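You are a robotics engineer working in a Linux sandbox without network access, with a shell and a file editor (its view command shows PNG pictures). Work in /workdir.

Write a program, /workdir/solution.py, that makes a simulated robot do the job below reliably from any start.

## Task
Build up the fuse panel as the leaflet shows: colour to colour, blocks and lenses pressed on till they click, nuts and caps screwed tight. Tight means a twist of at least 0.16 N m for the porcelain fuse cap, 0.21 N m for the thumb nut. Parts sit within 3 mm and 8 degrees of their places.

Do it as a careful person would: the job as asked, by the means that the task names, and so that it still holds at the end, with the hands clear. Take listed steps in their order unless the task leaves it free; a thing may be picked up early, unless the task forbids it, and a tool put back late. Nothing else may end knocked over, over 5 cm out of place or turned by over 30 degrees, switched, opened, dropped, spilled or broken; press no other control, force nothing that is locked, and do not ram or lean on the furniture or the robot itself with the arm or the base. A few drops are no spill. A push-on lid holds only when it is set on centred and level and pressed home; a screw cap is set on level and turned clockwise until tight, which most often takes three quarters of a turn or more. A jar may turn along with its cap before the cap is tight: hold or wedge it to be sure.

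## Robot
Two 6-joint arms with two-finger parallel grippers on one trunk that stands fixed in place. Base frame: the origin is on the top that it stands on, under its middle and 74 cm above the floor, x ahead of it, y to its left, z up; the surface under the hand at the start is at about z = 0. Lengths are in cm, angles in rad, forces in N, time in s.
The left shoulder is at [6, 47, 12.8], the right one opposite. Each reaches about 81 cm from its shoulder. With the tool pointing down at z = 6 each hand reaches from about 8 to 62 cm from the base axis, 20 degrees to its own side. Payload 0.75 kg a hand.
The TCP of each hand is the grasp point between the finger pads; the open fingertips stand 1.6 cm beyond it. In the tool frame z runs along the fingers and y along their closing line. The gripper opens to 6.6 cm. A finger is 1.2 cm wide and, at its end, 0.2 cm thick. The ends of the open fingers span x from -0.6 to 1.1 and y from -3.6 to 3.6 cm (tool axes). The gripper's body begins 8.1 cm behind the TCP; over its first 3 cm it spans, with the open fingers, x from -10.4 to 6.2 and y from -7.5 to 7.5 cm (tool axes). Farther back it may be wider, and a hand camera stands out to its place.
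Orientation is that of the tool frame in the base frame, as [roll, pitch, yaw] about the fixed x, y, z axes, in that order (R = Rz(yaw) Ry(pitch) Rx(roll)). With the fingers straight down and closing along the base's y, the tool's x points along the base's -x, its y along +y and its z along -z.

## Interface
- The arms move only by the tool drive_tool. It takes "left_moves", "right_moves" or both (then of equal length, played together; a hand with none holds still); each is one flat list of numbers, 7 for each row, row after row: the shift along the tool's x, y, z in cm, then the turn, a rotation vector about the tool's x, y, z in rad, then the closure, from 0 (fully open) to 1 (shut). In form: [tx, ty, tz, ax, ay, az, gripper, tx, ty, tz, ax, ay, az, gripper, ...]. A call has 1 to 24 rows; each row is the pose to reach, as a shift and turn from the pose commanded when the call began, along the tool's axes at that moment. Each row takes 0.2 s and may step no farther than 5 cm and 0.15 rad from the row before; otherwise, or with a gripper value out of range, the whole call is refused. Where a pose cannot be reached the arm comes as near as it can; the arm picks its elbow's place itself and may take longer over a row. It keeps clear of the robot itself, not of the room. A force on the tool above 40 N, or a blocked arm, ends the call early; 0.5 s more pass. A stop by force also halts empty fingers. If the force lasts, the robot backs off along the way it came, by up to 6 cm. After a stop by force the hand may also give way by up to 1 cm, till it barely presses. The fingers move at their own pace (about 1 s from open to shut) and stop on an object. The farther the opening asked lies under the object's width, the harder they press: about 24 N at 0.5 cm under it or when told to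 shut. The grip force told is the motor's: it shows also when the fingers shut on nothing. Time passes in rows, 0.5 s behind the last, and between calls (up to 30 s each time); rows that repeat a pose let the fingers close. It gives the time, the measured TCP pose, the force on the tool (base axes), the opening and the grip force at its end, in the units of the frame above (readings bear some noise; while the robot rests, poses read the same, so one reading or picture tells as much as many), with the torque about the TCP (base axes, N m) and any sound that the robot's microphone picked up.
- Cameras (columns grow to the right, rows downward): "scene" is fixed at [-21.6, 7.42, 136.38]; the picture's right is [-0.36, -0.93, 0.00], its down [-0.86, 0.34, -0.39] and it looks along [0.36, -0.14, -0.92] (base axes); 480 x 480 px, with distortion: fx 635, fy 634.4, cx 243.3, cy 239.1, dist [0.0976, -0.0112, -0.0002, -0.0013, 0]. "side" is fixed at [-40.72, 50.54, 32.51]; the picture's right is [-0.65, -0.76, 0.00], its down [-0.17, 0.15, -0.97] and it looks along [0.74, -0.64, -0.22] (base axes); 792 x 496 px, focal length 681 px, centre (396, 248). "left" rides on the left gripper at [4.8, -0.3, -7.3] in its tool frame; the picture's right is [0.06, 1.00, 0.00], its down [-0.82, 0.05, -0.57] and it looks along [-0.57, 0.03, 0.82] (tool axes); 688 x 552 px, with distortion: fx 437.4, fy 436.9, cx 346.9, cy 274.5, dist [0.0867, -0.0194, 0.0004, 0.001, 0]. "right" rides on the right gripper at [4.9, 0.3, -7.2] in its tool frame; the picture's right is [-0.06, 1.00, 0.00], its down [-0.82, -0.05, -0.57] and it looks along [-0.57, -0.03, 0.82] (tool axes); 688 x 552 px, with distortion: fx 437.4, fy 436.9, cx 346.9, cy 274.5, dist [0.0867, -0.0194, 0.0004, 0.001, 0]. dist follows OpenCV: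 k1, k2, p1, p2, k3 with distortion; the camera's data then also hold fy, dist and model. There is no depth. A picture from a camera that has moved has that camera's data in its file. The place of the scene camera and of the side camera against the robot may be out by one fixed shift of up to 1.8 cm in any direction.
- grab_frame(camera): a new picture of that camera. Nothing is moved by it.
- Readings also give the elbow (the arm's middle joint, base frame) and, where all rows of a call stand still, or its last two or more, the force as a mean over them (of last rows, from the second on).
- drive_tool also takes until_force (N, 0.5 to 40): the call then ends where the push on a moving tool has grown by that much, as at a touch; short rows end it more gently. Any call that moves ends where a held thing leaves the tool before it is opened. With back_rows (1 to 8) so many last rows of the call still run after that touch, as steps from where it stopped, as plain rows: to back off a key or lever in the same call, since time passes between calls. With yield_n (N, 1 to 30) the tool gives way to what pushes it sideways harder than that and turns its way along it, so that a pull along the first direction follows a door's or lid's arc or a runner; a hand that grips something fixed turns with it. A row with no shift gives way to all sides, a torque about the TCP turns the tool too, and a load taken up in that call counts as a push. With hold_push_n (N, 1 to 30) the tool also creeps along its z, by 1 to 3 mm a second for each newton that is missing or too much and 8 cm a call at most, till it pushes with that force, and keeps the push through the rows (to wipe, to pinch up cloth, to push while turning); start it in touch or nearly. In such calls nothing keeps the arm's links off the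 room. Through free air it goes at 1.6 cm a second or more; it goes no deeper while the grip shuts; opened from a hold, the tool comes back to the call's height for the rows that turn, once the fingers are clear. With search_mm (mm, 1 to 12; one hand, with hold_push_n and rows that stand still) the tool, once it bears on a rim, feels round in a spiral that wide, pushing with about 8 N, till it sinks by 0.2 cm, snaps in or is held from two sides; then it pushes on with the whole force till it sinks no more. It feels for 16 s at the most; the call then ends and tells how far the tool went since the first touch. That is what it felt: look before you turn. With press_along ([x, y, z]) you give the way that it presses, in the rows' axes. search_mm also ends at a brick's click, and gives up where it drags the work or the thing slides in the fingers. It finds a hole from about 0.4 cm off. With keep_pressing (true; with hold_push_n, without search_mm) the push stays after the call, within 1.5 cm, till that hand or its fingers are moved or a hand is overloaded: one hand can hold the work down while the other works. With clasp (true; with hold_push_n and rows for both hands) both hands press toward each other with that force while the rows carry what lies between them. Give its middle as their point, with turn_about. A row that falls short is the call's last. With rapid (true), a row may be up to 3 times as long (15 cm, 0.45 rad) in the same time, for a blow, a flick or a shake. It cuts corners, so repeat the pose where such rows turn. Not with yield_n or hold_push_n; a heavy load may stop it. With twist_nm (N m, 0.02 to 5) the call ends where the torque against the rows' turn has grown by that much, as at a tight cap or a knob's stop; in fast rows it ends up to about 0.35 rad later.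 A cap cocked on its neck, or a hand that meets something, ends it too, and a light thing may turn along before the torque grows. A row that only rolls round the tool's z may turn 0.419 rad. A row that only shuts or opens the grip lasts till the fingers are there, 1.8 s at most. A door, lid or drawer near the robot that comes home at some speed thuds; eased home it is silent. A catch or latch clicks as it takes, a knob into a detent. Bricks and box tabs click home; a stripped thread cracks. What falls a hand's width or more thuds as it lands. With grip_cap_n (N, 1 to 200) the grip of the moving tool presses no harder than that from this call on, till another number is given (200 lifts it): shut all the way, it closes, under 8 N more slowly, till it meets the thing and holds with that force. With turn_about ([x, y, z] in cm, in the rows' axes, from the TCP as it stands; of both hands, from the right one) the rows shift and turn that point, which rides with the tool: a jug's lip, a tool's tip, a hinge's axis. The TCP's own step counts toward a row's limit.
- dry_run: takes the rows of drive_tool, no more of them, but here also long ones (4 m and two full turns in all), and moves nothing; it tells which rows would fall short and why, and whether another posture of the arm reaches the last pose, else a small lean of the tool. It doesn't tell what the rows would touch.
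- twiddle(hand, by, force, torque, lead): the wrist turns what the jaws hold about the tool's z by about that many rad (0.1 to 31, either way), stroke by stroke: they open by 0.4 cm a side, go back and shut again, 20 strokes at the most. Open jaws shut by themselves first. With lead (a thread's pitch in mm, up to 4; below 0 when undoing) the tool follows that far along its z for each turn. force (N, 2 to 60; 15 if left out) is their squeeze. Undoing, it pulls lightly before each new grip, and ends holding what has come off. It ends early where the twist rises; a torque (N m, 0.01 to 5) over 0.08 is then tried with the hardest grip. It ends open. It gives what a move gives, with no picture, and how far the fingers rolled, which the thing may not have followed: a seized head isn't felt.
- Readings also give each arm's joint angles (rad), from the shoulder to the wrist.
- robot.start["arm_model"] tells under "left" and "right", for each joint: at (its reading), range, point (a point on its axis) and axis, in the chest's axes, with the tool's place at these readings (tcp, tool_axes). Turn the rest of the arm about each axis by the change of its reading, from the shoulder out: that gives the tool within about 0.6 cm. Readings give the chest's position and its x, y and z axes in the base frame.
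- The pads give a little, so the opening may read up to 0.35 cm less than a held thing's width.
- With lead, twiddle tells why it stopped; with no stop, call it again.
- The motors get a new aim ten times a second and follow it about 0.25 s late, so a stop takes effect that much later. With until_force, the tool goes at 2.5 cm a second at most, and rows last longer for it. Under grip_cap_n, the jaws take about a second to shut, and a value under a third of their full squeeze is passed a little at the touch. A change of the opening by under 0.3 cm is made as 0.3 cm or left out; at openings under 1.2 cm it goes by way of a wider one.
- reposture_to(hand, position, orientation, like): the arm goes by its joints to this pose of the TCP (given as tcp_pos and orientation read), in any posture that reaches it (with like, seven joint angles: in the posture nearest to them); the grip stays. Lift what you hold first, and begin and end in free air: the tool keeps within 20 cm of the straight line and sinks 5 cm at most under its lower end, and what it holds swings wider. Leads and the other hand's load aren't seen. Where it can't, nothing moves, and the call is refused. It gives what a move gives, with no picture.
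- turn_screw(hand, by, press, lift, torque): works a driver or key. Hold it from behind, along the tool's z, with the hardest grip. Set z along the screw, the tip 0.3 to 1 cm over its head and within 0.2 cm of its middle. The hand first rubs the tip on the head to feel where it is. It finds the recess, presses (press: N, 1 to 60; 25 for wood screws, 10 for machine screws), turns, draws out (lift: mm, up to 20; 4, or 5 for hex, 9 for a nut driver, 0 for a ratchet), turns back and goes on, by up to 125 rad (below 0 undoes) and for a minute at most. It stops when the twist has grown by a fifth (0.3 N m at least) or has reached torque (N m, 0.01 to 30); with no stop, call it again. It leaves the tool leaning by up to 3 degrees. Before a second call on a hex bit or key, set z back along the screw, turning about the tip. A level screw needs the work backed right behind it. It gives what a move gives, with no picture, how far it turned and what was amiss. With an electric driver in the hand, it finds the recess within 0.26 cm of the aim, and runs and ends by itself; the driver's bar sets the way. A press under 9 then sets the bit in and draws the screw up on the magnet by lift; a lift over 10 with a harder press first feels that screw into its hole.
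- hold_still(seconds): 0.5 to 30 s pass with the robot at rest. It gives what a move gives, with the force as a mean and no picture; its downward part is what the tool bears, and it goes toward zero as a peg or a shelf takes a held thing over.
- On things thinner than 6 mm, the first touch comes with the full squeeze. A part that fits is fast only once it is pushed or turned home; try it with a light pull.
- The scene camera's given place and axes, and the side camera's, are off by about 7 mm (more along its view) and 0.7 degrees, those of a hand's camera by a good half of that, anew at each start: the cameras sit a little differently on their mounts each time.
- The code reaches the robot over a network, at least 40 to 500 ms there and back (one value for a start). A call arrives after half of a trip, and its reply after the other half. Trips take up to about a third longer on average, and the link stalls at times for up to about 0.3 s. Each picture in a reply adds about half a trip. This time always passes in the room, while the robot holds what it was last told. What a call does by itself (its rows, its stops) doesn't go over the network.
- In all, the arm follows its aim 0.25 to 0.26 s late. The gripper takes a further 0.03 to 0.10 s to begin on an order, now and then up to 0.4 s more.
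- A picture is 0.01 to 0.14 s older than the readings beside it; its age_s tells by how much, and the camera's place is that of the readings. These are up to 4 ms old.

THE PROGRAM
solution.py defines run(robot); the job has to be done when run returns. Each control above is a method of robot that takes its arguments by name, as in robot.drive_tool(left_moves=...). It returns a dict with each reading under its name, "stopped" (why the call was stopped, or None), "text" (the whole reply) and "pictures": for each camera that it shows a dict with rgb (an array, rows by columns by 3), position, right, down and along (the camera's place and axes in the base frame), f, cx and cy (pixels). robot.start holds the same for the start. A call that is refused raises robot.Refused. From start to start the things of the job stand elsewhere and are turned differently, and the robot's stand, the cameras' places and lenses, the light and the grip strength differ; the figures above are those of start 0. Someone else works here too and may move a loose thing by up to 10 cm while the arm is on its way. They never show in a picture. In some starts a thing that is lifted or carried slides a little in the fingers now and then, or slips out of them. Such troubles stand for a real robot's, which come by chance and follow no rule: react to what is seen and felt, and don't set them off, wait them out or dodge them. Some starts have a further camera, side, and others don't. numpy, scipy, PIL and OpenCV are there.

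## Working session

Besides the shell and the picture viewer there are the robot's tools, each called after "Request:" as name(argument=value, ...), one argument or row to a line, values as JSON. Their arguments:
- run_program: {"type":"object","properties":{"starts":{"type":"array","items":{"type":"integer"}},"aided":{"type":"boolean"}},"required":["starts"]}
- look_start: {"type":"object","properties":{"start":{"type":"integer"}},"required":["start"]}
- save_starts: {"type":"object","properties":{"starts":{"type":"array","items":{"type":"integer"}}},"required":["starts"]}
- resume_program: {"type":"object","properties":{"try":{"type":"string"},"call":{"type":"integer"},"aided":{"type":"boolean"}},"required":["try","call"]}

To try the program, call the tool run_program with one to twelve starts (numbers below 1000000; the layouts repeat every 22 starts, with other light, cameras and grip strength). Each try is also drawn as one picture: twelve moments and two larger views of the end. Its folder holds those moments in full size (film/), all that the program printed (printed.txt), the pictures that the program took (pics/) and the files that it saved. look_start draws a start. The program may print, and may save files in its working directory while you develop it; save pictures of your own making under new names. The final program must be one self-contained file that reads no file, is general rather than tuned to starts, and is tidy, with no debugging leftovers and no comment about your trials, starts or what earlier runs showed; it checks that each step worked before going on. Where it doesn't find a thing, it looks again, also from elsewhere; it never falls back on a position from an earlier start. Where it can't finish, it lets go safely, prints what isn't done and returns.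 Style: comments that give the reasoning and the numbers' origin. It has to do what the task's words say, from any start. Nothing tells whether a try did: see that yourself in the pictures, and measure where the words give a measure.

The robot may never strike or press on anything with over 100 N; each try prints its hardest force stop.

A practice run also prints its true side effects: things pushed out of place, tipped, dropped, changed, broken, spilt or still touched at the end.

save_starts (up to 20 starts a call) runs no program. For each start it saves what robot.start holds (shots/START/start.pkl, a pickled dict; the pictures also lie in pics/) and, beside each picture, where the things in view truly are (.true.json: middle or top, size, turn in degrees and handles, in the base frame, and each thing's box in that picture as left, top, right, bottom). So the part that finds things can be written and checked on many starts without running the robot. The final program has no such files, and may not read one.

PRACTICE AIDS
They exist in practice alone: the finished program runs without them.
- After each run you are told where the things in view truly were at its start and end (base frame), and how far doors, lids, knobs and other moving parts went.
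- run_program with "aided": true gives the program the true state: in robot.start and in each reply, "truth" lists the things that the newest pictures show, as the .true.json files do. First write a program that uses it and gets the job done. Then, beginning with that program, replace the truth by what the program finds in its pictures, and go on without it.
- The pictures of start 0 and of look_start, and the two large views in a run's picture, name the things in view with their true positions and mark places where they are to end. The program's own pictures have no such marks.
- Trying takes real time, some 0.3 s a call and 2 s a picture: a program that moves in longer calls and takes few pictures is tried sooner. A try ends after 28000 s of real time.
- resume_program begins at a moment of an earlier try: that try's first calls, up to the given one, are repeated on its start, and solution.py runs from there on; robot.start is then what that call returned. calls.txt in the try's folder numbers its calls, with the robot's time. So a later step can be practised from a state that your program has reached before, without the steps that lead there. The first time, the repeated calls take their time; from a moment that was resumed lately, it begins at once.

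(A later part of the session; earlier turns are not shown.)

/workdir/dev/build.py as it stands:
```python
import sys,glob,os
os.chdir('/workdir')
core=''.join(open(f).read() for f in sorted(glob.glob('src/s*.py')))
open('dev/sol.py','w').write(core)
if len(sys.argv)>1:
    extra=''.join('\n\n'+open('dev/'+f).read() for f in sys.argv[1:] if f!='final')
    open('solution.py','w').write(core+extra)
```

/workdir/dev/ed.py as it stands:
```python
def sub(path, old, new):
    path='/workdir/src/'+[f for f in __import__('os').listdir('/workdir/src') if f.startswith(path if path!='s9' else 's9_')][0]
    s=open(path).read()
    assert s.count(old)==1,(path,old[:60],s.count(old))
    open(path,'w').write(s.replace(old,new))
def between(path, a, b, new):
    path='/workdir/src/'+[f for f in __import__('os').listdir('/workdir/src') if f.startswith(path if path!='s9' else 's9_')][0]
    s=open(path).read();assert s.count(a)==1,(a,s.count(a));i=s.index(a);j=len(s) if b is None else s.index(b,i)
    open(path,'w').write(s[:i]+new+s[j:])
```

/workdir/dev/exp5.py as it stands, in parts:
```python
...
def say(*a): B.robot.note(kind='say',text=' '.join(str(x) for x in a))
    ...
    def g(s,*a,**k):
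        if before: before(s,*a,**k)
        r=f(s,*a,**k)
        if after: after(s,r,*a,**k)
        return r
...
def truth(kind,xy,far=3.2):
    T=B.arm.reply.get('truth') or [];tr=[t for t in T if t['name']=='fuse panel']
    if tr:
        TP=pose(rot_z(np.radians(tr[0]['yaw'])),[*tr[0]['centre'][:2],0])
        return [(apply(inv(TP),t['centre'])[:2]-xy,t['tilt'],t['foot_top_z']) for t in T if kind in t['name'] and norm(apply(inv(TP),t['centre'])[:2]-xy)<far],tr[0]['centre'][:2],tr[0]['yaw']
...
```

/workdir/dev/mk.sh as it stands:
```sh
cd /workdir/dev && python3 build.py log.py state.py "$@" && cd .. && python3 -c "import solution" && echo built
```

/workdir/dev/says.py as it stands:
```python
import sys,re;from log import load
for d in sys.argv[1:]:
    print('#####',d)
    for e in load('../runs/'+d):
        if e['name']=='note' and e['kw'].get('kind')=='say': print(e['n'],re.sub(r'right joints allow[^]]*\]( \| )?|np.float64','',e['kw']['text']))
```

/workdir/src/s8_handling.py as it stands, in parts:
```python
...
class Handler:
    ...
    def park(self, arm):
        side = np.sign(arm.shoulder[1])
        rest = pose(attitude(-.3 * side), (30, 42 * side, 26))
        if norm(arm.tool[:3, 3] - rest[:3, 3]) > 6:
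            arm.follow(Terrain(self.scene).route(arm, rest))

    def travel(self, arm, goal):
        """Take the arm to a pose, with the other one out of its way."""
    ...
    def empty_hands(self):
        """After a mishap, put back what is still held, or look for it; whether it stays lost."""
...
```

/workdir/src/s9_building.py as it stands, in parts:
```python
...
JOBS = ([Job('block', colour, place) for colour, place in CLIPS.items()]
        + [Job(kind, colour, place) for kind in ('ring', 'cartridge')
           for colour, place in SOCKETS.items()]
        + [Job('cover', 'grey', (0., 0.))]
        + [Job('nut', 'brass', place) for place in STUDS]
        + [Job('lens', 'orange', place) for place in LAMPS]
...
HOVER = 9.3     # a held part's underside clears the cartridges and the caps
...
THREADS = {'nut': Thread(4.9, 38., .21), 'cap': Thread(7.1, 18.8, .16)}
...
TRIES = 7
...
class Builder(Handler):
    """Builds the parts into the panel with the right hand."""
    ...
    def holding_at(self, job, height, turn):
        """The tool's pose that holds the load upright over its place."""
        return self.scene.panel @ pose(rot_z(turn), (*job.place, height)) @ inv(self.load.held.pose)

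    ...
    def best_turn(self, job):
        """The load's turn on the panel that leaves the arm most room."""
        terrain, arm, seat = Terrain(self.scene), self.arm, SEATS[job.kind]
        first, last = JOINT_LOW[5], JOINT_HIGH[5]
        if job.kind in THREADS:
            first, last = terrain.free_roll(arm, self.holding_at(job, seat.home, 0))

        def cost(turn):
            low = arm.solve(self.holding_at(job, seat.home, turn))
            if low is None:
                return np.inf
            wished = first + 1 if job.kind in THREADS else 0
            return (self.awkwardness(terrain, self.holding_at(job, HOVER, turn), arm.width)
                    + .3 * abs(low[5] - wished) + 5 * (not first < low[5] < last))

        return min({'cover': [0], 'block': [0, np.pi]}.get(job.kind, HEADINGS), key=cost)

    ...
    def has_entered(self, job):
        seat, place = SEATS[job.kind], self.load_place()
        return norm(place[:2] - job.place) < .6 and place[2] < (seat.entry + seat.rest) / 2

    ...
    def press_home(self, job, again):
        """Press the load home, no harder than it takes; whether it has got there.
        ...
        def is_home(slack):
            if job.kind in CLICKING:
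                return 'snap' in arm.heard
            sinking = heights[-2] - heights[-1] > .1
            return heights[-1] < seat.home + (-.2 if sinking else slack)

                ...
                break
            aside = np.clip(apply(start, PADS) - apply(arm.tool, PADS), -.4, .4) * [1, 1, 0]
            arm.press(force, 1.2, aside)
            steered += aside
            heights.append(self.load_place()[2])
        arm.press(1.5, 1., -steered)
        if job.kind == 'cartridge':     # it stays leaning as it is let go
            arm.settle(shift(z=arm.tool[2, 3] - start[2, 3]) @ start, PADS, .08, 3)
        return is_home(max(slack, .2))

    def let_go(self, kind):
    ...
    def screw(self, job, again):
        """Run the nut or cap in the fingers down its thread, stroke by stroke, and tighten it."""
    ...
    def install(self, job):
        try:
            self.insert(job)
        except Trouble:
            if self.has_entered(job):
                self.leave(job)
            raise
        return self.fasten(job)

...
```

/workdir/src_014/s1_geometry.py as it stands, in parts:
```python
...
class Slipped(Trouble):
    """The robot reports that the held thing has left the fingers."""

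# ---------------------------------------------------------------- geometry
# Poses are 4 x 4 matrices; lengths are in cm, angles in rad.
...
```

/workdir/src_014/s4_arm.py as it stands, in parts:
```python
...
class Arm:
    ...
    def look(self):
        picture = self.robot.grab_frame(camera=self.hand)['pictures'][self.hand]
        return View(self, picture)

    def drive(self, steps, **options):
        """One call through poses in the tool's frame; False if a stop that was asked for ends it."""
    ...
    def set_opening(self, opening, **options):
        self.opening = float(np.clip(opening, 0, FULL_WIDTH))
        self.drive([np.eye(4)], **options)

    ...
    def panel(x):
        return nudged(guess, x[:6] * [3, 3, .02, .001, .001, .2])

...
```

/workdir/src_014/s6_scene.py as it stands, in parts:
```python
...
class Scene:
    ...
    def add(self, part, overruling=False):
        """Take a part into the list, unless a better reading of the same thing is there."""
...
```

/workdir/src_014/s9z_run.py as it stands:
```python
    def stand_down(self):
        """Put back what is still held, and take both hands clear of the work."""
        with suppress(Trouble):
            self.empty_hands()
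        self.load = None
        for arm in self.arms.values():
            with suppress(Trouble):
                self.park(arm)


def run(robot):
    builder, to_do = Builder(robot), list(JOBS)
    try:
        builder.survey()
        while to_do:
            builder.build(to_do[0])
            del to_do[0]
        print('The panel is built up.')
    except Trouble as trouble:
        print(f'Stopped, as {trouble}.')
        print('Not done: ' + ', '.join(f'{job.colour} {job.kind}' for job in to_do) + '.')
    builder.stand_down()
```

```bash
cd /workdir/dev; for s in 4 9 12 13 14 15 16 17 18 19 20 21; do python3 says.py 014_start$s > /tmp/s$s.txt; done; for s in 4 9 12 13 14 15 16 17 18 19 20 21; do awk -v s=$s '/@@ job/{k=$4} /search_mm/{print s,k,prev; print "     ",$0; getline; print "     ",$0} {prev=$0}' /tmp/s$s.txt | sed 's/q6 [-0-9.]* //; s/tw [-0-9.]* //; s/the right tool went since the first touch//; s/{[^}]*}//' | cut -c1-200; done | head -120
```

```text
4 ('block', 215    slide 0.20  part [10.84  2.41  1.89] tilt 0.7 F [0.5, 0.2, -0.2] w 1.38/33 STOP 3 force
      216    press 9.00  part [10.76  2.57  1.24] tilt 0.7 F [2.3, -1.1, -0.2] w 1.38/33 : [0.02, -0.28, -0.62] | heard: snap | STOP 5 (right hand): it sank and bears again, or is held from two sides
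      217    press 1.50 1.00  part [10.77  2.57  1.24] tilt 0.7 F [0.0, -4.0, 9.0] w 1.38/33 
4 ('ring', 311    slide 0.20  part [6.51 3.27 3.61] tilt 0.6 F [0.3, 2.0, -4.3] w 2.31/33 STOP 3 force
      312    press 9.00  part [6.39 3.01 2.86] tilt 0.6 F [0.4, -5.0, 14.8] w 2.31/33 : [0.11, 0.0, -0.27]
      314    press 1.50 1.00  part [6.48 3.1  2.87] tilt 0.1 F [0.7, -0.6, 9.2] w 2.31/33 
9 ('ring', 276    slide 0.20  part [6.51 3.13 3.68] tilt 0.6 F [-1.7, 1.4, -2.1] w 2.30/33 STOP 3 force
      277    press 9.00  part [6.48 3.32 3.12] tilt 1.1 F [8.1, -7.5, 17.5] w 2.30/33 : [-0.15, -0.38, 0.0]
      279    press 1.50 1.00  part [6.49 3.32 3.12] tilt 1.1 F [-0.7, -3.1, 5.7] w 2.30/33 
9 ('nut', 453    slide 0.20  part [-10.79  -4.15   5.83] tilt 0.4 F [-0.6, -0.9, 0.1] w 2.85/33 STOP 3 force
      454    press 9.00  part [-10.89  -4.09   4.73] tilt 2.5 F [15.7, 11.7, 4.0] w 2.69/33 : [-0.03, -0.15, -0.41]
      457    stroke part [-10.71  -4.28   4.62] tilt 2.5 F [0.2, -0.7, 2.6] w 2.69/33  [(array([-0.07, -0.05]), 0, [5.1, 6.6])]
12 ('block', 194    slide 0.20  part [10.89  2.71  1.99] tilt 0.3 F [-0.8, -0.8, -0.8] w 1.38/33 STOP 3 force
      195    press 9.00  part [10.73  2.6   1.51] tilt 2.2 F [11.0, 6.1, 7.7] w 1.38/33 : [-0.24, -0.26, -0.44]
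      197    press 10.00 1.20  part [10.84  2.67  1.48] tilt 2.6 F [-2.3, -2.9, 10.9] w 1.38/33 
12 ('ring', 317    slide 0.20  part [6.41 2.95 3.94] tilt 0.3 F [-1.2, -0.9, -0.5] w 2.34/34 STOP 3 force
      318    press 9.00  part [6.46 2.98 3.04] tilt 0.4 F [-0.5, 0.0, 1.6] w 2.30/33 : [-0.02, -0.05, -0.85] | STOP 5 (right hand): it sank and bears again, or is held from two sides
      319    press 1.50 1.00  part [6.46 2.99 3.03] tilt 0.4 F [-0.9, -2.4, 5.8] w 2.30/33 
13 ('cartridge', 382    slide 0.20  part [-6.59  3.12  4.55] tilt 0.7 F [-0.6, -1.1, 0.5] w 1.95/34 STOP 5 force
      383    press 9.00  part [-6.66  3.23  3.87] tilt 0.7 F [-1.6, -2.9, 11.2] w 1.93/33 : [0.07, 0.02, -0.65]
      385    press 10.00 1.20  part [-7.03  3.5   3.8 ] tilt 2.0 F [2.1, 2.3, 9.9] w 1.93/33 
13 ('nut', 694    slide 0.20  part [10.86 -4.27  5.59] tilt 0.3 F [0.0, 0.9, -4.0] w 2.86/33 STOP 3 force
      695    press 9.00  part [10.63 -4.25  4.52] tilt 2.3 F [-4.5, 8.2, 14.0] w 2.68/33 : [-0.04, 0.07, -0.6]
      698    stroke part [10.92 -4.34  4.39] tilt 2.9 F [-1.3, -3.0, 7.2] w 2.68/33  [(array([-0.07, -0.06]), 0, [5.1, 6.6])]
14 ('nut', 510    slide 0.20  part [-10.97  -4.2    6.03] tilt 0.8 F [1.0, 2.4, 2.9] w 2.69/31 STOP 4 force
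      511    press 9.00  part [-10.74  -4.26   5.18] tilt 2.2 F [0.9, 3.0, 3.7] w 2.69/30 : [-0.12, -0.4, -0.86] | STOP 5 (right hand): it sank and bears again, or is held from two sides
      514    stroke part [-10.72  -4.32   5.05] tilt 2.2 F [0.6, -0.1, 2.8] w 2.69/30  [(array([0. , 0.1]), 0, [5.0, 6.5])]
15 ('cover', 535    slide 0.20  part [ 0.14 -0.02  5.86] tilt 0.1 F [-0.6, -1.4, -1.0] w 0.84/33 STOP 3 force
      536    press 9.00  part [0.07 0.06 3.91] tilt 2.2 F [-3.1, 2.7, 9.6] w 0.84/33 : [-0.06, -0.2, -0.1]
      538    press 1.50 1.00  part [0.08 0.05 3.92] tilt 2.2 F [-1.4, -1.6, 3.5] w 0.84/33 
16 ('cartridge', 477    slide 0.20  part [6.5  3.22 4.89] tilt 0.3 F [-2.1, -0.8, 0.1] w 1.96/28 STOP 3 force
      478    press 9.00  part [6.52 3.08 4.04] tilt 1.2 F [-1.6, -1.5, 1.9] w 1.96/28 : [0.0, -0.05, -0.67] | STOP 5 (right hand): it sank and bears again, or is held from two sides
      479    press 10.00 1.20  part [6.54 3.07 3.92] tilt 1.0 F [-1.0, -3.9, 12.2] w 1.96/28 
16 ('cap', 969    slide 0.20  part [0.06 3.   4.24] tilt 0.2 F [0.0, -0.6, 1.6] w 4.11/28 STOP 3 force
      970    press 9.00  part [0.09 2.99 3.83] tilt 1.3 F [3.4, -13.8, 12.5] w 4.11/28 : [-0.09, 0.02, -0.4]
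      974    stroke part [0.01 3.04 3.53] tilt 1.0 F [1.1, -1.1, 4.8] w 4.11/28  []
17 ('ring', 294    slide 0.20  part [-0.1   3.03  3.89] tilt 0.4 F [-0.8, -1.0, -1.3] w 2.30/33 STOP 4 force
      295    press 9.00  part [0.02 3.03 3.04] tilt 3.1 F [0.1, 6.0, 7.7] w 2.30/33 : [-0.08, -0.22, 0.02]
      297    press 1.50 1.00  part [-0.03  3.01  3.05] tilt 3.2 F [-0.4, -0.9, 6.0] w 2.30/33 
17 ('cartridge', 380    slide 0.20  part [-6.64  3.08  4.52] tilt 0.5 F [0.4, 0.9, 1.9] w 1.93/33 STOP 4 force
      381    press 9.00  part [-6.72  3.21  3.73] tilt 0.5 F [-3.2, -5.5, 8.3] w 1.93/33 : [0.14, 0.08, -0.77]
      383    press 10.00 1.20  part [-6.78  3.23  3.72] tilt 0.9 F [-1.3, 0.8, 11.8] w 1.93/33 
18 ('ring', 306    slide 0.20  part [6.52 3.08 3.73] tilt 0.5 F [0.4, 0.5, -2.2] w 2.33/33 STOP 3 force
      307    press 9.00  part [6.65 3.32 3.24] tilt 0.5 F [-1.5, 4.7, 8.0] w 2.33/33 : [-0.15, -0.29, -0.45]
      309    press 1.50 1.00  part [6.67 3.32 3.24] tilt 0.5 F [-1.7, -2.8, 6.3] w 2.33/33 
19 ('block', 200    slide 0.20  part [10.59  2.87  2.  ] tilt 0.5 F [1.3, 1.9, 0.2] w 1.38/33 STOP 3 force
      201    press 9.00  part [10.75  2.55  1.48] tilt 1.0 F [2.0, 1.9, 3.6] w 1.38/33 : [-0.46, -0.27, -0.54] | STOP 5 (right hand): it sank and bears again, or is held from two sides
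      202    press 10.00 1.20  part [10.74  2.61  1.44] tilt 1.4 F [-0.1, -1.0, 10.6] w 1.38/33 
19 ('nut', 526    slide 0.20  part [-10.85  -4.19   5.85] tilt 0.4 F [0.1, 0.9, -0.2] w 2.69/33 STOP 3 force
      527    press 9.00  part [-10.75  -4.19   5.1 ] tilt 1.2 F [0.7, 0.6, 0.2] w 2.69/33 : [0.02, -0.14, -0.78] | STOP 5 (right hand): it sank and bears again, or is held from two sides
      530    stroke part [-10.78  -4.24   4.91] tilt 1.4 F [0.8, -0.6, 5.7] w 2.69/32  [(array([0., 0.]), 0, [5.0, 6.5])]
19 ('nut', 658    slide 0.20  part [10.85 -4.41  5.85] tilt 0.2 F [-0.2, 0.1, -1.6] w 2.69/34 STOP 3 force
      659    press 9.00  part [10.94 -4.24  5.04] tilt 0.3 F [-0.5, 0.7, 3.4] w 2.69/33 : [0.03, -0.14, -0.69] | STOP 5 (right hand): it sank and bears again, or is held from two sides
      661    stroke part [10.92 -4.23  4.91] tilt 0.4 F [0.7, -0.8, 7.2] w 2.69/33  [(array([-0. , -0.1]), 0, [5.1, 6.6])]
19 ('lens', 813    slide 0.20  part [ 6.51 -4.2   5.52] tilt 0.3 F [-1.8, -2.1, -0.9] w 1.95/33 STOP 2 force
      814    press 9.00  part [ 6.1  -3.87  4.65] tilt 1.0 F [-1.2, -1.4, 2.0] w 1.95/33 : [0.13, 0.13, -0.72] | STOP 5 (right hand): it sank and bears again, or is held from two sides
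      815    press 10.00 1.20  part [ 6.08 -3.86  4.65] tilt 1.4 F [-2.1, -2.7, 8.3] w 1.95/32 
20 ('nut', 645    slide 0.20  part [10.92 -4.19  5.95] tilt 0.2 F [-1.1, -1.0, -1.2] w 2.70/34 STOP 3 force
      646    press 9.00  part [10.88 -4.22  5.09] tilt 0.1 F [-0.5, 0.9, -0.4] w 2.67/33 : [-0.11, -0.11, -0.79] | STOP 5 (right hand): it sank and bears again, or is held from two sides
      648    stroke part [10.84 -4.19  4.98] tilt 2.0 F [0.4, 4.3, 4.9] w 2.67/33  [(array([-0.,  0.]), 0, [5.1, 6.6])]
20 ('lens', 798    slide 0.20  part [-0.02 -4.14  5.55] tilt 0.2 F [-0.9, -2.5, -1.0] w 1.95/33 STOP 3 force
      799    press 9.00  part [-0.   -4.14  4.54] tilt 0.5 F [-0.3, -1.2, 2.2] w 1.95/33 : [-0.04, -0.06, -0.56] | STOP 5 (right hand): it sank and bears again, or is held from two sides
      800    press 10.00 1.20  part [-0.03 -4.13  4.51] tilt 0.2 F [-1.1, -3.2, 13.0] w 1.95/33 
20 ('cap', 998    slide 0.20  part [-0.27  3.05  4.42] tilt 0.8 F [1.9, 1.9, 2.0] w 4.08/33 STOP 5 force
      999    press 9.00  part [0.19 3.1  3.85] tilt 1.0 F [3.8, 11.4, 6.4] w 4.05/32 : [-0.07, -0.52, -0.55]
      1002    stroke part [0.09 2.96 3.54] tilt 1.1 F [0.4, -0.2, 3.2] w 4.03/31  []
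21 ('lens', 725    slide 0.20  part [-6.62 -4.11  5.47] tilt 0.4 F [0.2, -0.1, 0.3] w 1.98/31 STOP 3 force
      726    press 9.00  part [-6.46 -4.2   4.4 ] tilt 1.4 F [1.0, 0.5, 0.6] w 1.96/31 : [-0.02, -0.02, -0.11] | heard: snap | STOP 5 (right hand): it sank and bears again, or is held from two sides
      727    press 1.50 1.00  part [-6.46 -4.21  4.4 ] tilt 1.4 F [-1.1, -1.4, 8.2] w 1.96/32 
21 ('lens', 776    slide 0.20  part [ 6.53 -4.2   5.5 ] tilt 0.1 F [0.5, -0.3, -1.0] w 1.98/31 STOP 3 force
      777    press 9.00  part [ 6.56 -4.32  4.45] tilt 1.8 F [3.0, -3.7, 13.0] w 1.96/31 : [-0.16, -0.11, -0.05]
      779    press 10.00 1.20  part [ 6.47 -4.21  4.41] tilt 2.3 F [-1.8, -4.3, 11.1] w 1.96/31 
```

```bash
cd /workdir/dev; cat > e21.py <<'E'
from ed import *
sub('s9','''        return is_home(max(slack, .2))
''','''        # What was home already does not click again, but bears the push without sliding in the fingers.
        return is_home(max(slack, .2)) or again and heights[-1] > seat.home - .4
''')
sub('s9','''            if job.kind in THREADS:
                return self.screw(job, again)
            return self.press_home(job, again) or again     # what is home does not click again
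''','''            return (self.screw if job.kind in THREADS else self.press_home)(job, again)
''')
sub('s1','''# ---------------------------------------------------------------- geometry''','''# A fit to a picture that shows something unforeseen may also fail in its arithmetic.
MISHAPS = (Trouble, ArithmeticError, ValueError, cv2.error)


# ---------------------------------------------------------------- geometry''')
sub('s9','''            except Trouble:
                if attempt == TRIES - 1:''','''            except MISHAPS:
                if attempt == TRIES - 1:''')
sub('s9','''        except Trouble:
            if self.has_entered(job):''','''        except MISHAPS:
            if self.has_entered(job):''')
sub('s9z','''        with suppress(Trouble):
            self.empty_hands()''','''        with suppress(*MISHAPS):
            self.empty_hands()''')
sub('s9z','''            with suppress(Trouble):
                self.park(arm)''','''            with suppress(*MISHAPS):
                self.park(arm)''')
sub('s9z','''    except Trouble as trouble:''','''    except MISHAPS as trouble:''')
E
PYTHONPATH=. python3 e21.py; cat ../src/s3_vision.py; cat state.py
```

```text
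# ------------------------------------------------------------------ vision
# Things are located by drawing their model into the picture and moving it
# until its outlines lie on colour edges.

# Typical colours, once a picture is balanced so that the table reads as listed.
COLOURS = dict(table=(150, 150, 112), board=(86, 61, 46), white=(200, 185, 154),
               brass=(160, 115, 45), red=(170, 48, 38), green=(68, 130, 62), blue=(58, 82, 135),
               orange=(215, 100, 12), black=(30, 24, 19), bulb=(182, 167, 131),
               steel=(140, 126, 100), grey=(155, 145, 128), glare=(245, 240, 195), any=(0, 0, 0))
# Upright walls get about half the light of the faces on top.
COLOURS.update({'dark ' + name: tuple(.55 * np.array(COLOURS[name]))
                for name in ('red', 'green', 'blue', 'brass', 'grey')})
COLOURS.update({'dark white': (160, 147, 120), 'polished': (110, 76, 28)})
COLOUR_INDEX = {name: i for i, name in enumerate(COLOURS)}
ANY, GLARE = COLOUR_INDEX['any'], COLOUR_INDEX['glare']


def hues(rgb):
    """Greenness and warmth: colour ratios that do not change with the brightness."""
    r, g, b = np.moveaxis(np.log(rgb + np.float32(4)), -1, 0)
    return g - (r + b) / 2, (r - b) / 2


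def white_balance(views):
    """Gains that give the table, the one pale green surface in these views, its listed colour."""
    rgb = np.concatenate([view.rgb[::6, ::6][~view.hidden[::6, ::6]] for view in views])
    green, warm = hues(rgb)
    table = (green > .07) & (green < .2) & (abs(warm - .11) < .17) & (rgb[:, 1] > 50)
    return (COLOURS['table'] / np.median(rgb[table], axis=0)).astype(np.float32)


def classify(rgb):
    """Name each pixel of a balanced picture by the index of a colour."""
    green, warm = hues(rgb)         # both are 0.14 for the table
    red = warm - green              # log of R / G
    bright = rgb[..., 1]
    rules = (('black', rgb.max(-1) < 38),
             ('blue', warm < -.08),
             ('green', (red < -.14) & (green > .22)),
             ('orange', (red > .55) & (green > .03) & (warm > .75)),
             ('red', (red > .55) & (green < -.13)),
             ('brass', (warm > .36) & (green > .17)),
             ('glare', (bright > 225) & (warm > .17)),
             ('table', (abs(green - .15) < .055) & (abs(warm - .14) < .13)),
             ('white', (abs(green - .04) < .06) & (abs(warm - .11) < .17) & (bright > 70)))
    return np.select([rule for _, rule in rules], [COLOUR_INDEX[name] for name, _ in rules],
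                     ANY).astype(np.uint8)


def tint(rgb):
    """Two hue coordinates and a brightness, scaled so that 1 is a clear difference."""
    total = rgb.sum(-1, keepdims=True) + 30
    return np.concatenate([(rgb[..., :1] - rgb[..., 1:2]) / total * 10,
                           (rgb[..., 2:] - rgb[..., 1:2]) / total * 10, np.log(total) * 1.2], -1)


TINTS = tint(np.array(list(COLOURS.values()), np.float32))
# Polished brass mirrors the room: its hue tells much, its brightness little.
TINT_WEIGHTS = np.array([(1, 1, .15 if name == 'polished' else 1) for name in COLOURS], np.float32)


@lru_cache(maxsize=2)
def straightening(size, f, fy, cx, cy, distortion):
    lens = np.array([[f, 0, cx], [0, fy, cy], [0, 0, 1]])
    ideal = np.array([[f, 0, cx], [0, f, cy], [0, 0, 1]])
    return cv2.initUndistortRectifyMap(lens, np.array(distortion), None, ideal, size, cv2.CV_32FC1)


def camera_pose(picture):
    return pose(np.array([picture[k] for k in ('right', 'down', 'along')]).T, picture['position'])


class View:
    """A hand camera's picture, freed of distortion, with the arm's readings at the time."""

    def __init__(self, arm, picture):
        self.arm, self.read, self.joints, self.width = arm, arm.read, arm.joints, arm.width
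        self.f, self.centre = picture['f'], np.array([picture['cx'], picture['cy']])
        self.size = picture['rgb'].shape[1::-1]
        maps = straightening(self.size, self.f, picture.get('fy', self.f), *self.centre,
                             tuple(picture.get('dist', np.zeros(5))))
        rgb = cv2.remap(picture['rgb'], *maps, cv2.INTER_CUBIC, borderMode=cv2.BORDER_REPLICATE)
        self.rgb = cv2.GaussianBlur(rgb, (0, 0), .7)
        self.rim = (np.minimum(*maps) < 1) | (maps[0] > self.size[0] - 2) | (maps[1] > self.size[1] - 2)
        self.refresh()

    def refresh(self):
        """Work out the camera's place and what the fingers hide from the arm's calibration."""
        self.tool = self.arm.corrected(self.read, self.joints)
        self.camera = self.tool @ self.arm.mount
        self.gain, self.known_classes = self.arm.gain, None
        hidden = self.rim.astype(np.uint8)
        for hull in finger_screens(self.width):
            uv = self.pixels(apply(inv(self.arm.mount), hull))
            cv2.fillConvexPoly(hidden, cv2.convexHull(np.round(uv).astype(np.int32)), 1)
        margin = 7 if self.arm.calibrated else 41
        self.hidden = cv2.dilate(hidden, np.ones((margin, margin), np.uint8)) > 0

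    @property
    def classes(self):
        if self.known_classes is None:
            self.known_classes = classify(self.rgb * self.gain)
        return self.known_classes

    def shows(self, *colours):
        return np.isin(self.classes, [COLOUR_INDEX[name] for name in colours]) & ~self.hidden

    def window(self, point, radius):
        """The part of the view round a point in the room, which is quicker to work on."""
        seen = apply(inv(self.camera), point)
        half = radius * self.f * norm(seen) / max(seen[2], 1) ** 2 + 12
        uv = self.pixels(seen)
        u0, v0 = np.clip(uv - half, 0, np.array(self.size) - 12).astype(int)
        u1, v1 = np.clip(uv + half, [u0 + 12, v0 + 12], self.size).astype(int)
        part = copy(self)
        part.centre, part.size = self.centre - [u0, v0], (u1 - u0, v1 - v0)
        part.rgb, part.rim, part.hidden, part.known_classes = (
            None if picture is None else picture[v0:v1, u0:u1]
            for picture in (self.rgb, self.rim, self.hidden, self.known_classes))
        return part

    def pixels(self, in_camera):
        return in_camera[..., :2] / np.maximum(in_camera[..., 2:], .5) * self.f + self.centre

    def project(self, points):
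        return self.pixels(apply(inv(self.camera), points))

    def inside(self, uv, margin=0):
        return ((uv >= margin) & (uv <= np.array(self.size) - 1 - margin)).all(-1)

    def sees(self, points):
        uv = self.project(np.atleast_2d(points))
        ok = self.inside(uv)
        u, v = np.round(uv[ok]).astype(int).T
        ok[ok] = ~self.hidden[v, u]
        return ok

    def ground(self, uv, z):
        """Where the rays through the pixels uv meet the height z."""
        uv = np.asarray(uv, float)
        rays = np.concatenate([(uv - self.centre) / self.f, np.ones_like(uv[..., :1])], -1)
        rays = rays @ self.camera[:3, :3].T
        eye = self.camera[:3, 3]
        return eye + rays * (z - eye[2]) / np.minimum(rays[..., 2:], -1e-3)

    def sample(self, uv):
        uv = uv.astype(np.float32)
        return self.gain * cv2.remap(self.rgb, uv[..., 0], uv[..., 1], cv2.INTER_LINEAR,
                                     borderMode=cv2.BORDER_REPLICATE)


def paint(view, model, to_camera):
    """Draw the shapes back to front: the picture of their indices, and their silhouettes."""
    eye = inv(to_camera)[:3, 3]

    def nearness(i):
        points = model[i].points
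        low, high = points.min(0), points.max(0)
        return (model[i].layer, -round(norm((low + high)[:2] / 2 - eye[:2]), 2),
                -max(low[2] - eye[2], eye[2] - high[2], 0), i)

    labels = np.full(view.size[::-1], -1, np.int16)
    silhouettes = []
    for i in sorted(range(len(model)), key=nearness):
        shape = model[i]
        if shape.facing is not None and (eye - shape.points[0]) @ shape.facing <= 0:
            continue
        points = apply(to_camera, shape.points)
        uv = view.pixels(points)
        if points[:, 2].min() < 1 or (uv.max(0) < 0).any() or (uv.min(0) > view.size).any():
            continue
        hull = cv2.convexHull(uv.astype(np.float32), returnPoints=False)[:, 0]
        cv2.fillConvexPoly(labels, np.round(uv[hull] * 16).astype(np.int32), i, shift=4)
        hull = np.r_[hull, hull[0]]
        silhouettes.append((i, shape.points[hull], uv[hull], points[hull, 2]))
    return labels, silhouettes


# Sample points on a model's visible outlines, with the colours expected on both sides.
Outline = namedtuple('Outline', 'points uv normals inner outer glossy')


def outline(view, model, to_camera, behind='table', spacing=6., hidden=None):
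    labels, silhouettes = paint(view, model, to_camera)
    if not silhouettes:
        return None
    rank = np.full(len(model) + 1, -1)
    points, normals, shape = [], [], []
    for order, (i, corners, uv, depth) in enumerate(silhouettes):
        rank[i] = order
        edges = np.diff(uv, axis=0)
        lengths = np.hypot(*edges.T) + 1e-9
        ends = np.r_[0, np.cumsum(lengths)]
        along = np.arange(spacing / 2, ends[-1], spacing)
        k = np.searchsorted(ends, along) - 1
        part = (along - ends[k]) / lengths[k]
        part = (part * depth[k] / (part * depth[k] + (1 - part) * depth[k + 1]))[:, None]
        points.append(corners[k] * (1 - part) + corners[k + 1] * part)
        normals.append(edges[k, ::-1] * [1, -1] / lengths[k, None])
        shape.append(np.full(len(k), i))
    points, normals, shape = map(np.concatenate, (points, normals, shape))
    uv = view.pixels(apply(to_camera, points))
    ok = view.inside(uv, 4) & (points[:, 2] > np.array([s.foot for s in model])[shape])
    points, normals, shape, uv = points[ok], normals[ok], shape[ok], uv[ok]

    def beside(picture, distance):
        u, v = np.round(uv + distance * normals).astype(int).T
        return picture[v, u]

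    colour = np.array([COLOUR_INDEX[s.colour] for s in model] + [COLOUR_INDEX[behind]])
    beyond = beside(labels, 2.5)
    inner, outer = colour[shape], colour[beyond]
    ok = (beside(labels, -2) == shape) & (rank[beyond] < rank[shape])
    ok &= (inner != outer) & (inner != ANY) & ~beside(view.hidden if hidden is None else hidden, 0)
    if ok.sum() < 10:
        return None
    glossy = np.array([s.glossy for s in model] + [False])[[shape, beyond],]
    return Outline(points[ok], uv[ok], normals[ok], inner[ok], outer[ok], glossy[:, ok])


def edge_scores(view, line, reach):
    """For each sample, how well each place along its normal looks like the expected edge."""
    steps = np.arange(-reach - 3, reach + 4)
    places = line.uv[:, None] + steps[:, None] * line.normals[:, None]
    aside = 1.2 * line.normals[:, None, ::-1] * [1, -1]
    profile = (view.sample(places + aside) + view.sample(places - aside)) / 2
    tints = tint(profile)
    inner, outer = (tints[:, :-6] + tints[:, 1:-5]) / 2, (tints[:, 6:] + tints[:, 5:-1]) / 2
    slope = norm(profile[:, 2:] - profile[:, :-2], axis=2)
    before, here, after = slope[:, 1:-3], slope[:, 2:-2], slope[:, 3:-1]
    summit = np.clip((before - after) / (2 * np.minimum(before - 2 * here + after, -1e-3)), -.5, .5)
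    unknown = (line.outer == ANY)[:, None]

    def likeness(inner_colour, outer_colour):
        want_inner, want_outer = TINTS[inner_colour][:, None], TINTS[outer_colour][:, None]
        weight = (TINT_WEIGHTS[inner_colour] * TINT_WEIGHTS[outer_colour])[:, None]
        miss_inner = (weight * (inner - want_inner) ** 2).sum(2)
        miss_outer = np.where(unknown, .5, (weight * (outer - want_outer) ** 2).sum(2))
        change = np.where(unknown[..., None], outer - inner, weight * (want_outer - want_inner))
        contrast = ((outer - inner) * change).sum(2) / ((change ** 2).sum(2) + 1e-2)
        return np.clip(2 * contrast, 0, 1) / (1 + miss_inner / 1.5) / (1 + miss_outer / 1.5)

    score = likeness(line.inner, line.outer)
    if line.glossy.any():
        glaring = np.where(line.glossy, GLARE, [line.inner, line.outer])
        score = np.maximum(score, .6 * likeness(*glaring))
    return score * here / (here + 8) * ((here >= before) & (here > after)), steps[3:-3] + summit


def sensitivity(view, camera, T, line):
    """Each sample's place along its normal (px), and its change per step of the pose T."""
    levers = line.points @ T[:3, :3].T
    seen = apply(inv(camera), levers + T[:3, 3])
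    depth = seen[:, 2:]
    pull = np.c_[line.normals, -(line.normals * seen[:, :2]).sum(1, keepdims=True) / depth]
    pull = (pull * view.f / depth) @ camera[:3, :3].T
    return (view.pixels(seen) * line.normals).sum(1), np.c_[pull, np.cross(levers, pull)]


# quality: the share of the outline that lies on a fitting edge, 0.75 to 0.9 at best.
# information: the inverse covariance of the pose that the edges alone give.
Fit = namedtuple('Fit', 'pose quality count information')


def fit(view, model, guess, spread, reaches=(24, 10, 4), camera=None, start=None, **drawing):
    """Fit a model's pose to the picture, drawn toward the guess as its spread says."""
    camera = view.camera if camera is None else camera
    prior = np.diag(1 / np.square(spread))
    T = guess if start is None else start
    for reach in reaches:
        line = outline(view, model, inv(camera) @ T, **drawing)
        if line is None:
            return Fit(T, 0., 0, np.zeros((6, 6)))
        score, offset = edge_scores(view, line, reach)
        best = np.argsort(-score, 1)[:, :3]
        score = np.take_along_axis(score, best, 1)
        edges = (line.uv * line.normals).sum(1)[:, None] + np.take_along_axis(offset, best, 1)
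        # Each sample weighs its three best edges; the tolerance narrows as the model settles.
        for tolerance in np.geomspace(reach / 2, max(reach / 10, .7), 7):
            places, J = sensitivity(view, camera, T, line)
            miss = edges - places[:, None]
            weights = score * np.exp(-miss ** 2 / (2 * tolerance ** 2))
            weights /= weights.sum(1, keepdims=True) + .08
            information = J.T @ (J * weights.sum(1, keepdims=True)) / (2 * tolerance) ** 2
            gradient = J.T @ (weights * miss).sum(1) / (2 * tolerance) ** 2
            T = nudged(T, np.linalg.solve(information + prior,
                                          gradient + prior @ difference(guess, T)))
    return Fit(T, weights.sum(1).mean(), len(weights), information)


def scan(view, model, guess, span, camera=None, **drawing):
    """The best pose on a grid of +-span (three of its six are not 0), as a start for fit."""
    camera = view.camera if camera is None else camera
    line = outline(view, model, inv(camera) @ guess, spacing=10, **drawing)
    if line is None:
        return guess
    J = sensitivity(view, camera, guess, line)[1].astype(np.float32)
    counts = np.minimum(span * np.sqrt((J ** 2).mean(0)) / 2, 14).astype(int)
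    ticks = [np.linspace(-s, s, 2 * n + 1) if n else [0] for s, n in zip(span, counts)]
    steps = np.stack(np.meshgrid(*ticks), -1).reshape(-1, 6).astype(np.float32)
    reach = 80
    score = edge_scores(view, line, reach)[0].astype(np.float32)
    score = cv2.blur(cv2.dilate(score, np.ones((1, 5), np.uint8)), (5, 1))
    score[:, [0, -1]] = 0
    total = sum(row[np.clip(steps @ pull + reach + .5, 0, 2 * reach).astype(int)]
                for row, pull in zip(score, J))
    return nudged(guess, steps[total.argmax()])


PLAIN = ('white', 'brass', 'red', 'green', 'blue', 'orange')


def agreement(view, model, T):
    """How well the model's coloured areas match the picture (0 to 1), and the share in sight."""
    labels = paint(view, model, inv(view.camera) @ T)[0]
    names = [s.colour.removeprefix('dark ') for s in model]
    wanted = np.array([COLOUR_INDEX[n] if n in PLAIN else ANY for n in names] + [ANY])
    # Walls, and flat faces that stand on edge, take on the table's colour, so they count for less.
    on_edge = [s.facing is not None and abs(T[2, :3] @ s.facing) < .5 for s in model]
    weight = np.array([(.1 if edge else .3 if s.colour != n else 1.) * (n in PLAIN)
                       for s, n, edge in zip(model, names, on_edge)] + [0.], np.float32)[labels]
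    body, seen = labels >= 0, ~view.hidden
    if not (body & seen).any():
        return 0., 0.
    classes = view.classes
    hits = np.where(classes == wanted[labels], 1., .6 * (classes == GLARE))
    distance = cv2.distanceTransform((~body).astype(np.uint8), cv2.DIST_L2, 3)
    near = (distance > 1.5) & (distance < .7 * view.f / norm(T[:3, 3] - view.camera[:3, 3]))
    spill = np.isin(classes[near & seen], wanted[wanted != ANY]).sum()
    points = np.concatenate([s.points for s in model])[::5]
    return ((hits * weight)[seen].sum() / (weight[seen].sum() + spill + 1),
            view.sees(apply(T, points)).mean())
def dump_state(b,label):
    d={k:v for k,v in b.__dict__.items() if k not in('robot','arms','scene','arm','load')}
    part=lambda p:dict(p.__dict__)
    st=dict(arms={h:{k:(tuple(v) if k=='fingers' and v is not None else v) for k,v in a.__dict__.items() if k not in('robot','reply')} for h,a in b.arms.items()},
        panel=b.scene.panel,built=[part(p) for p in b.scene.built],loose=[part(p) for p in b.scene.loose],votes=__import__('zlib').compress(b.scene.votes.tobytes(),1),
        own={k:v for k,v in d.items() if isinstance(v,(int,float,str,np.ndarray))})
    b.robot.note(kind='state',label=label,state=st);return st
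def load_state(b,st):
    for h,a in b.arms.items():
        a.__dict__.update(st['arms'][h]);a.fingers=a.fingers and Fit(*a.fingers)
    b.scene.panel=st['panel'];b.scene.built=[Part(**p) for p in st['built']];b.scene.loose=[Part(**p) for p in st['loose']]
    b.scene.votes=np.frombuffer(__import__('zlib').decompress(st['votes']),np.int16).reshape(4,*GRID).copy();b.__dict__.update(st['own'])
```

```bash
cd /workdir/dev; cat > exp6.py <<'E'
JOBS[:]=[JOBS[i] for i in (0,3,6,8,9,12,15)]
DROPPED=set()
_insert=Builder.insert
def insert(s,job):
    if job.kind!='cover' and job not in DROPPED:
        DROPPED.add(job);g=np.random.default_rng(int(abs(s.scene.panel[0,3])*1000)+len(DROPPED))
        at=job._replace(place=tuple(np.clip(np.array(job.place)+g.uniform(-6,6,2),[-11,-5],[11,5])))
        s.travel(s.arm,s.holding_at(at,HOVER,s.best_turn(job)))
        s.arm.set_opening(6);s.arm.drive([np.eye(4)]*8);s.arm.set_opening(0)
        s.arm.look();s.arm.drive([np.eye(4)])
        say('DROPPED',job.kind,at.place,'truth',truth(job.kind,np.zeros(2),25))
        raise Slipped('staged')
    return _insert(s,job)
Builder.insert=insert
_build=Builder.build
def build(s,job):
    try: _build(s,job)
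    except Trouble as e:
        print('FAILED',job,e);say('FAILED',job,e)
        with suppress(Trouble): s.empty_hands()
        s.load=None;del s.scene.built[JOBS.index(job):];JOBS.remove(job)
Builder.build=build
TRIES=4
E
sh mk.sh exp5.py exp6.py
```

```text
built
```

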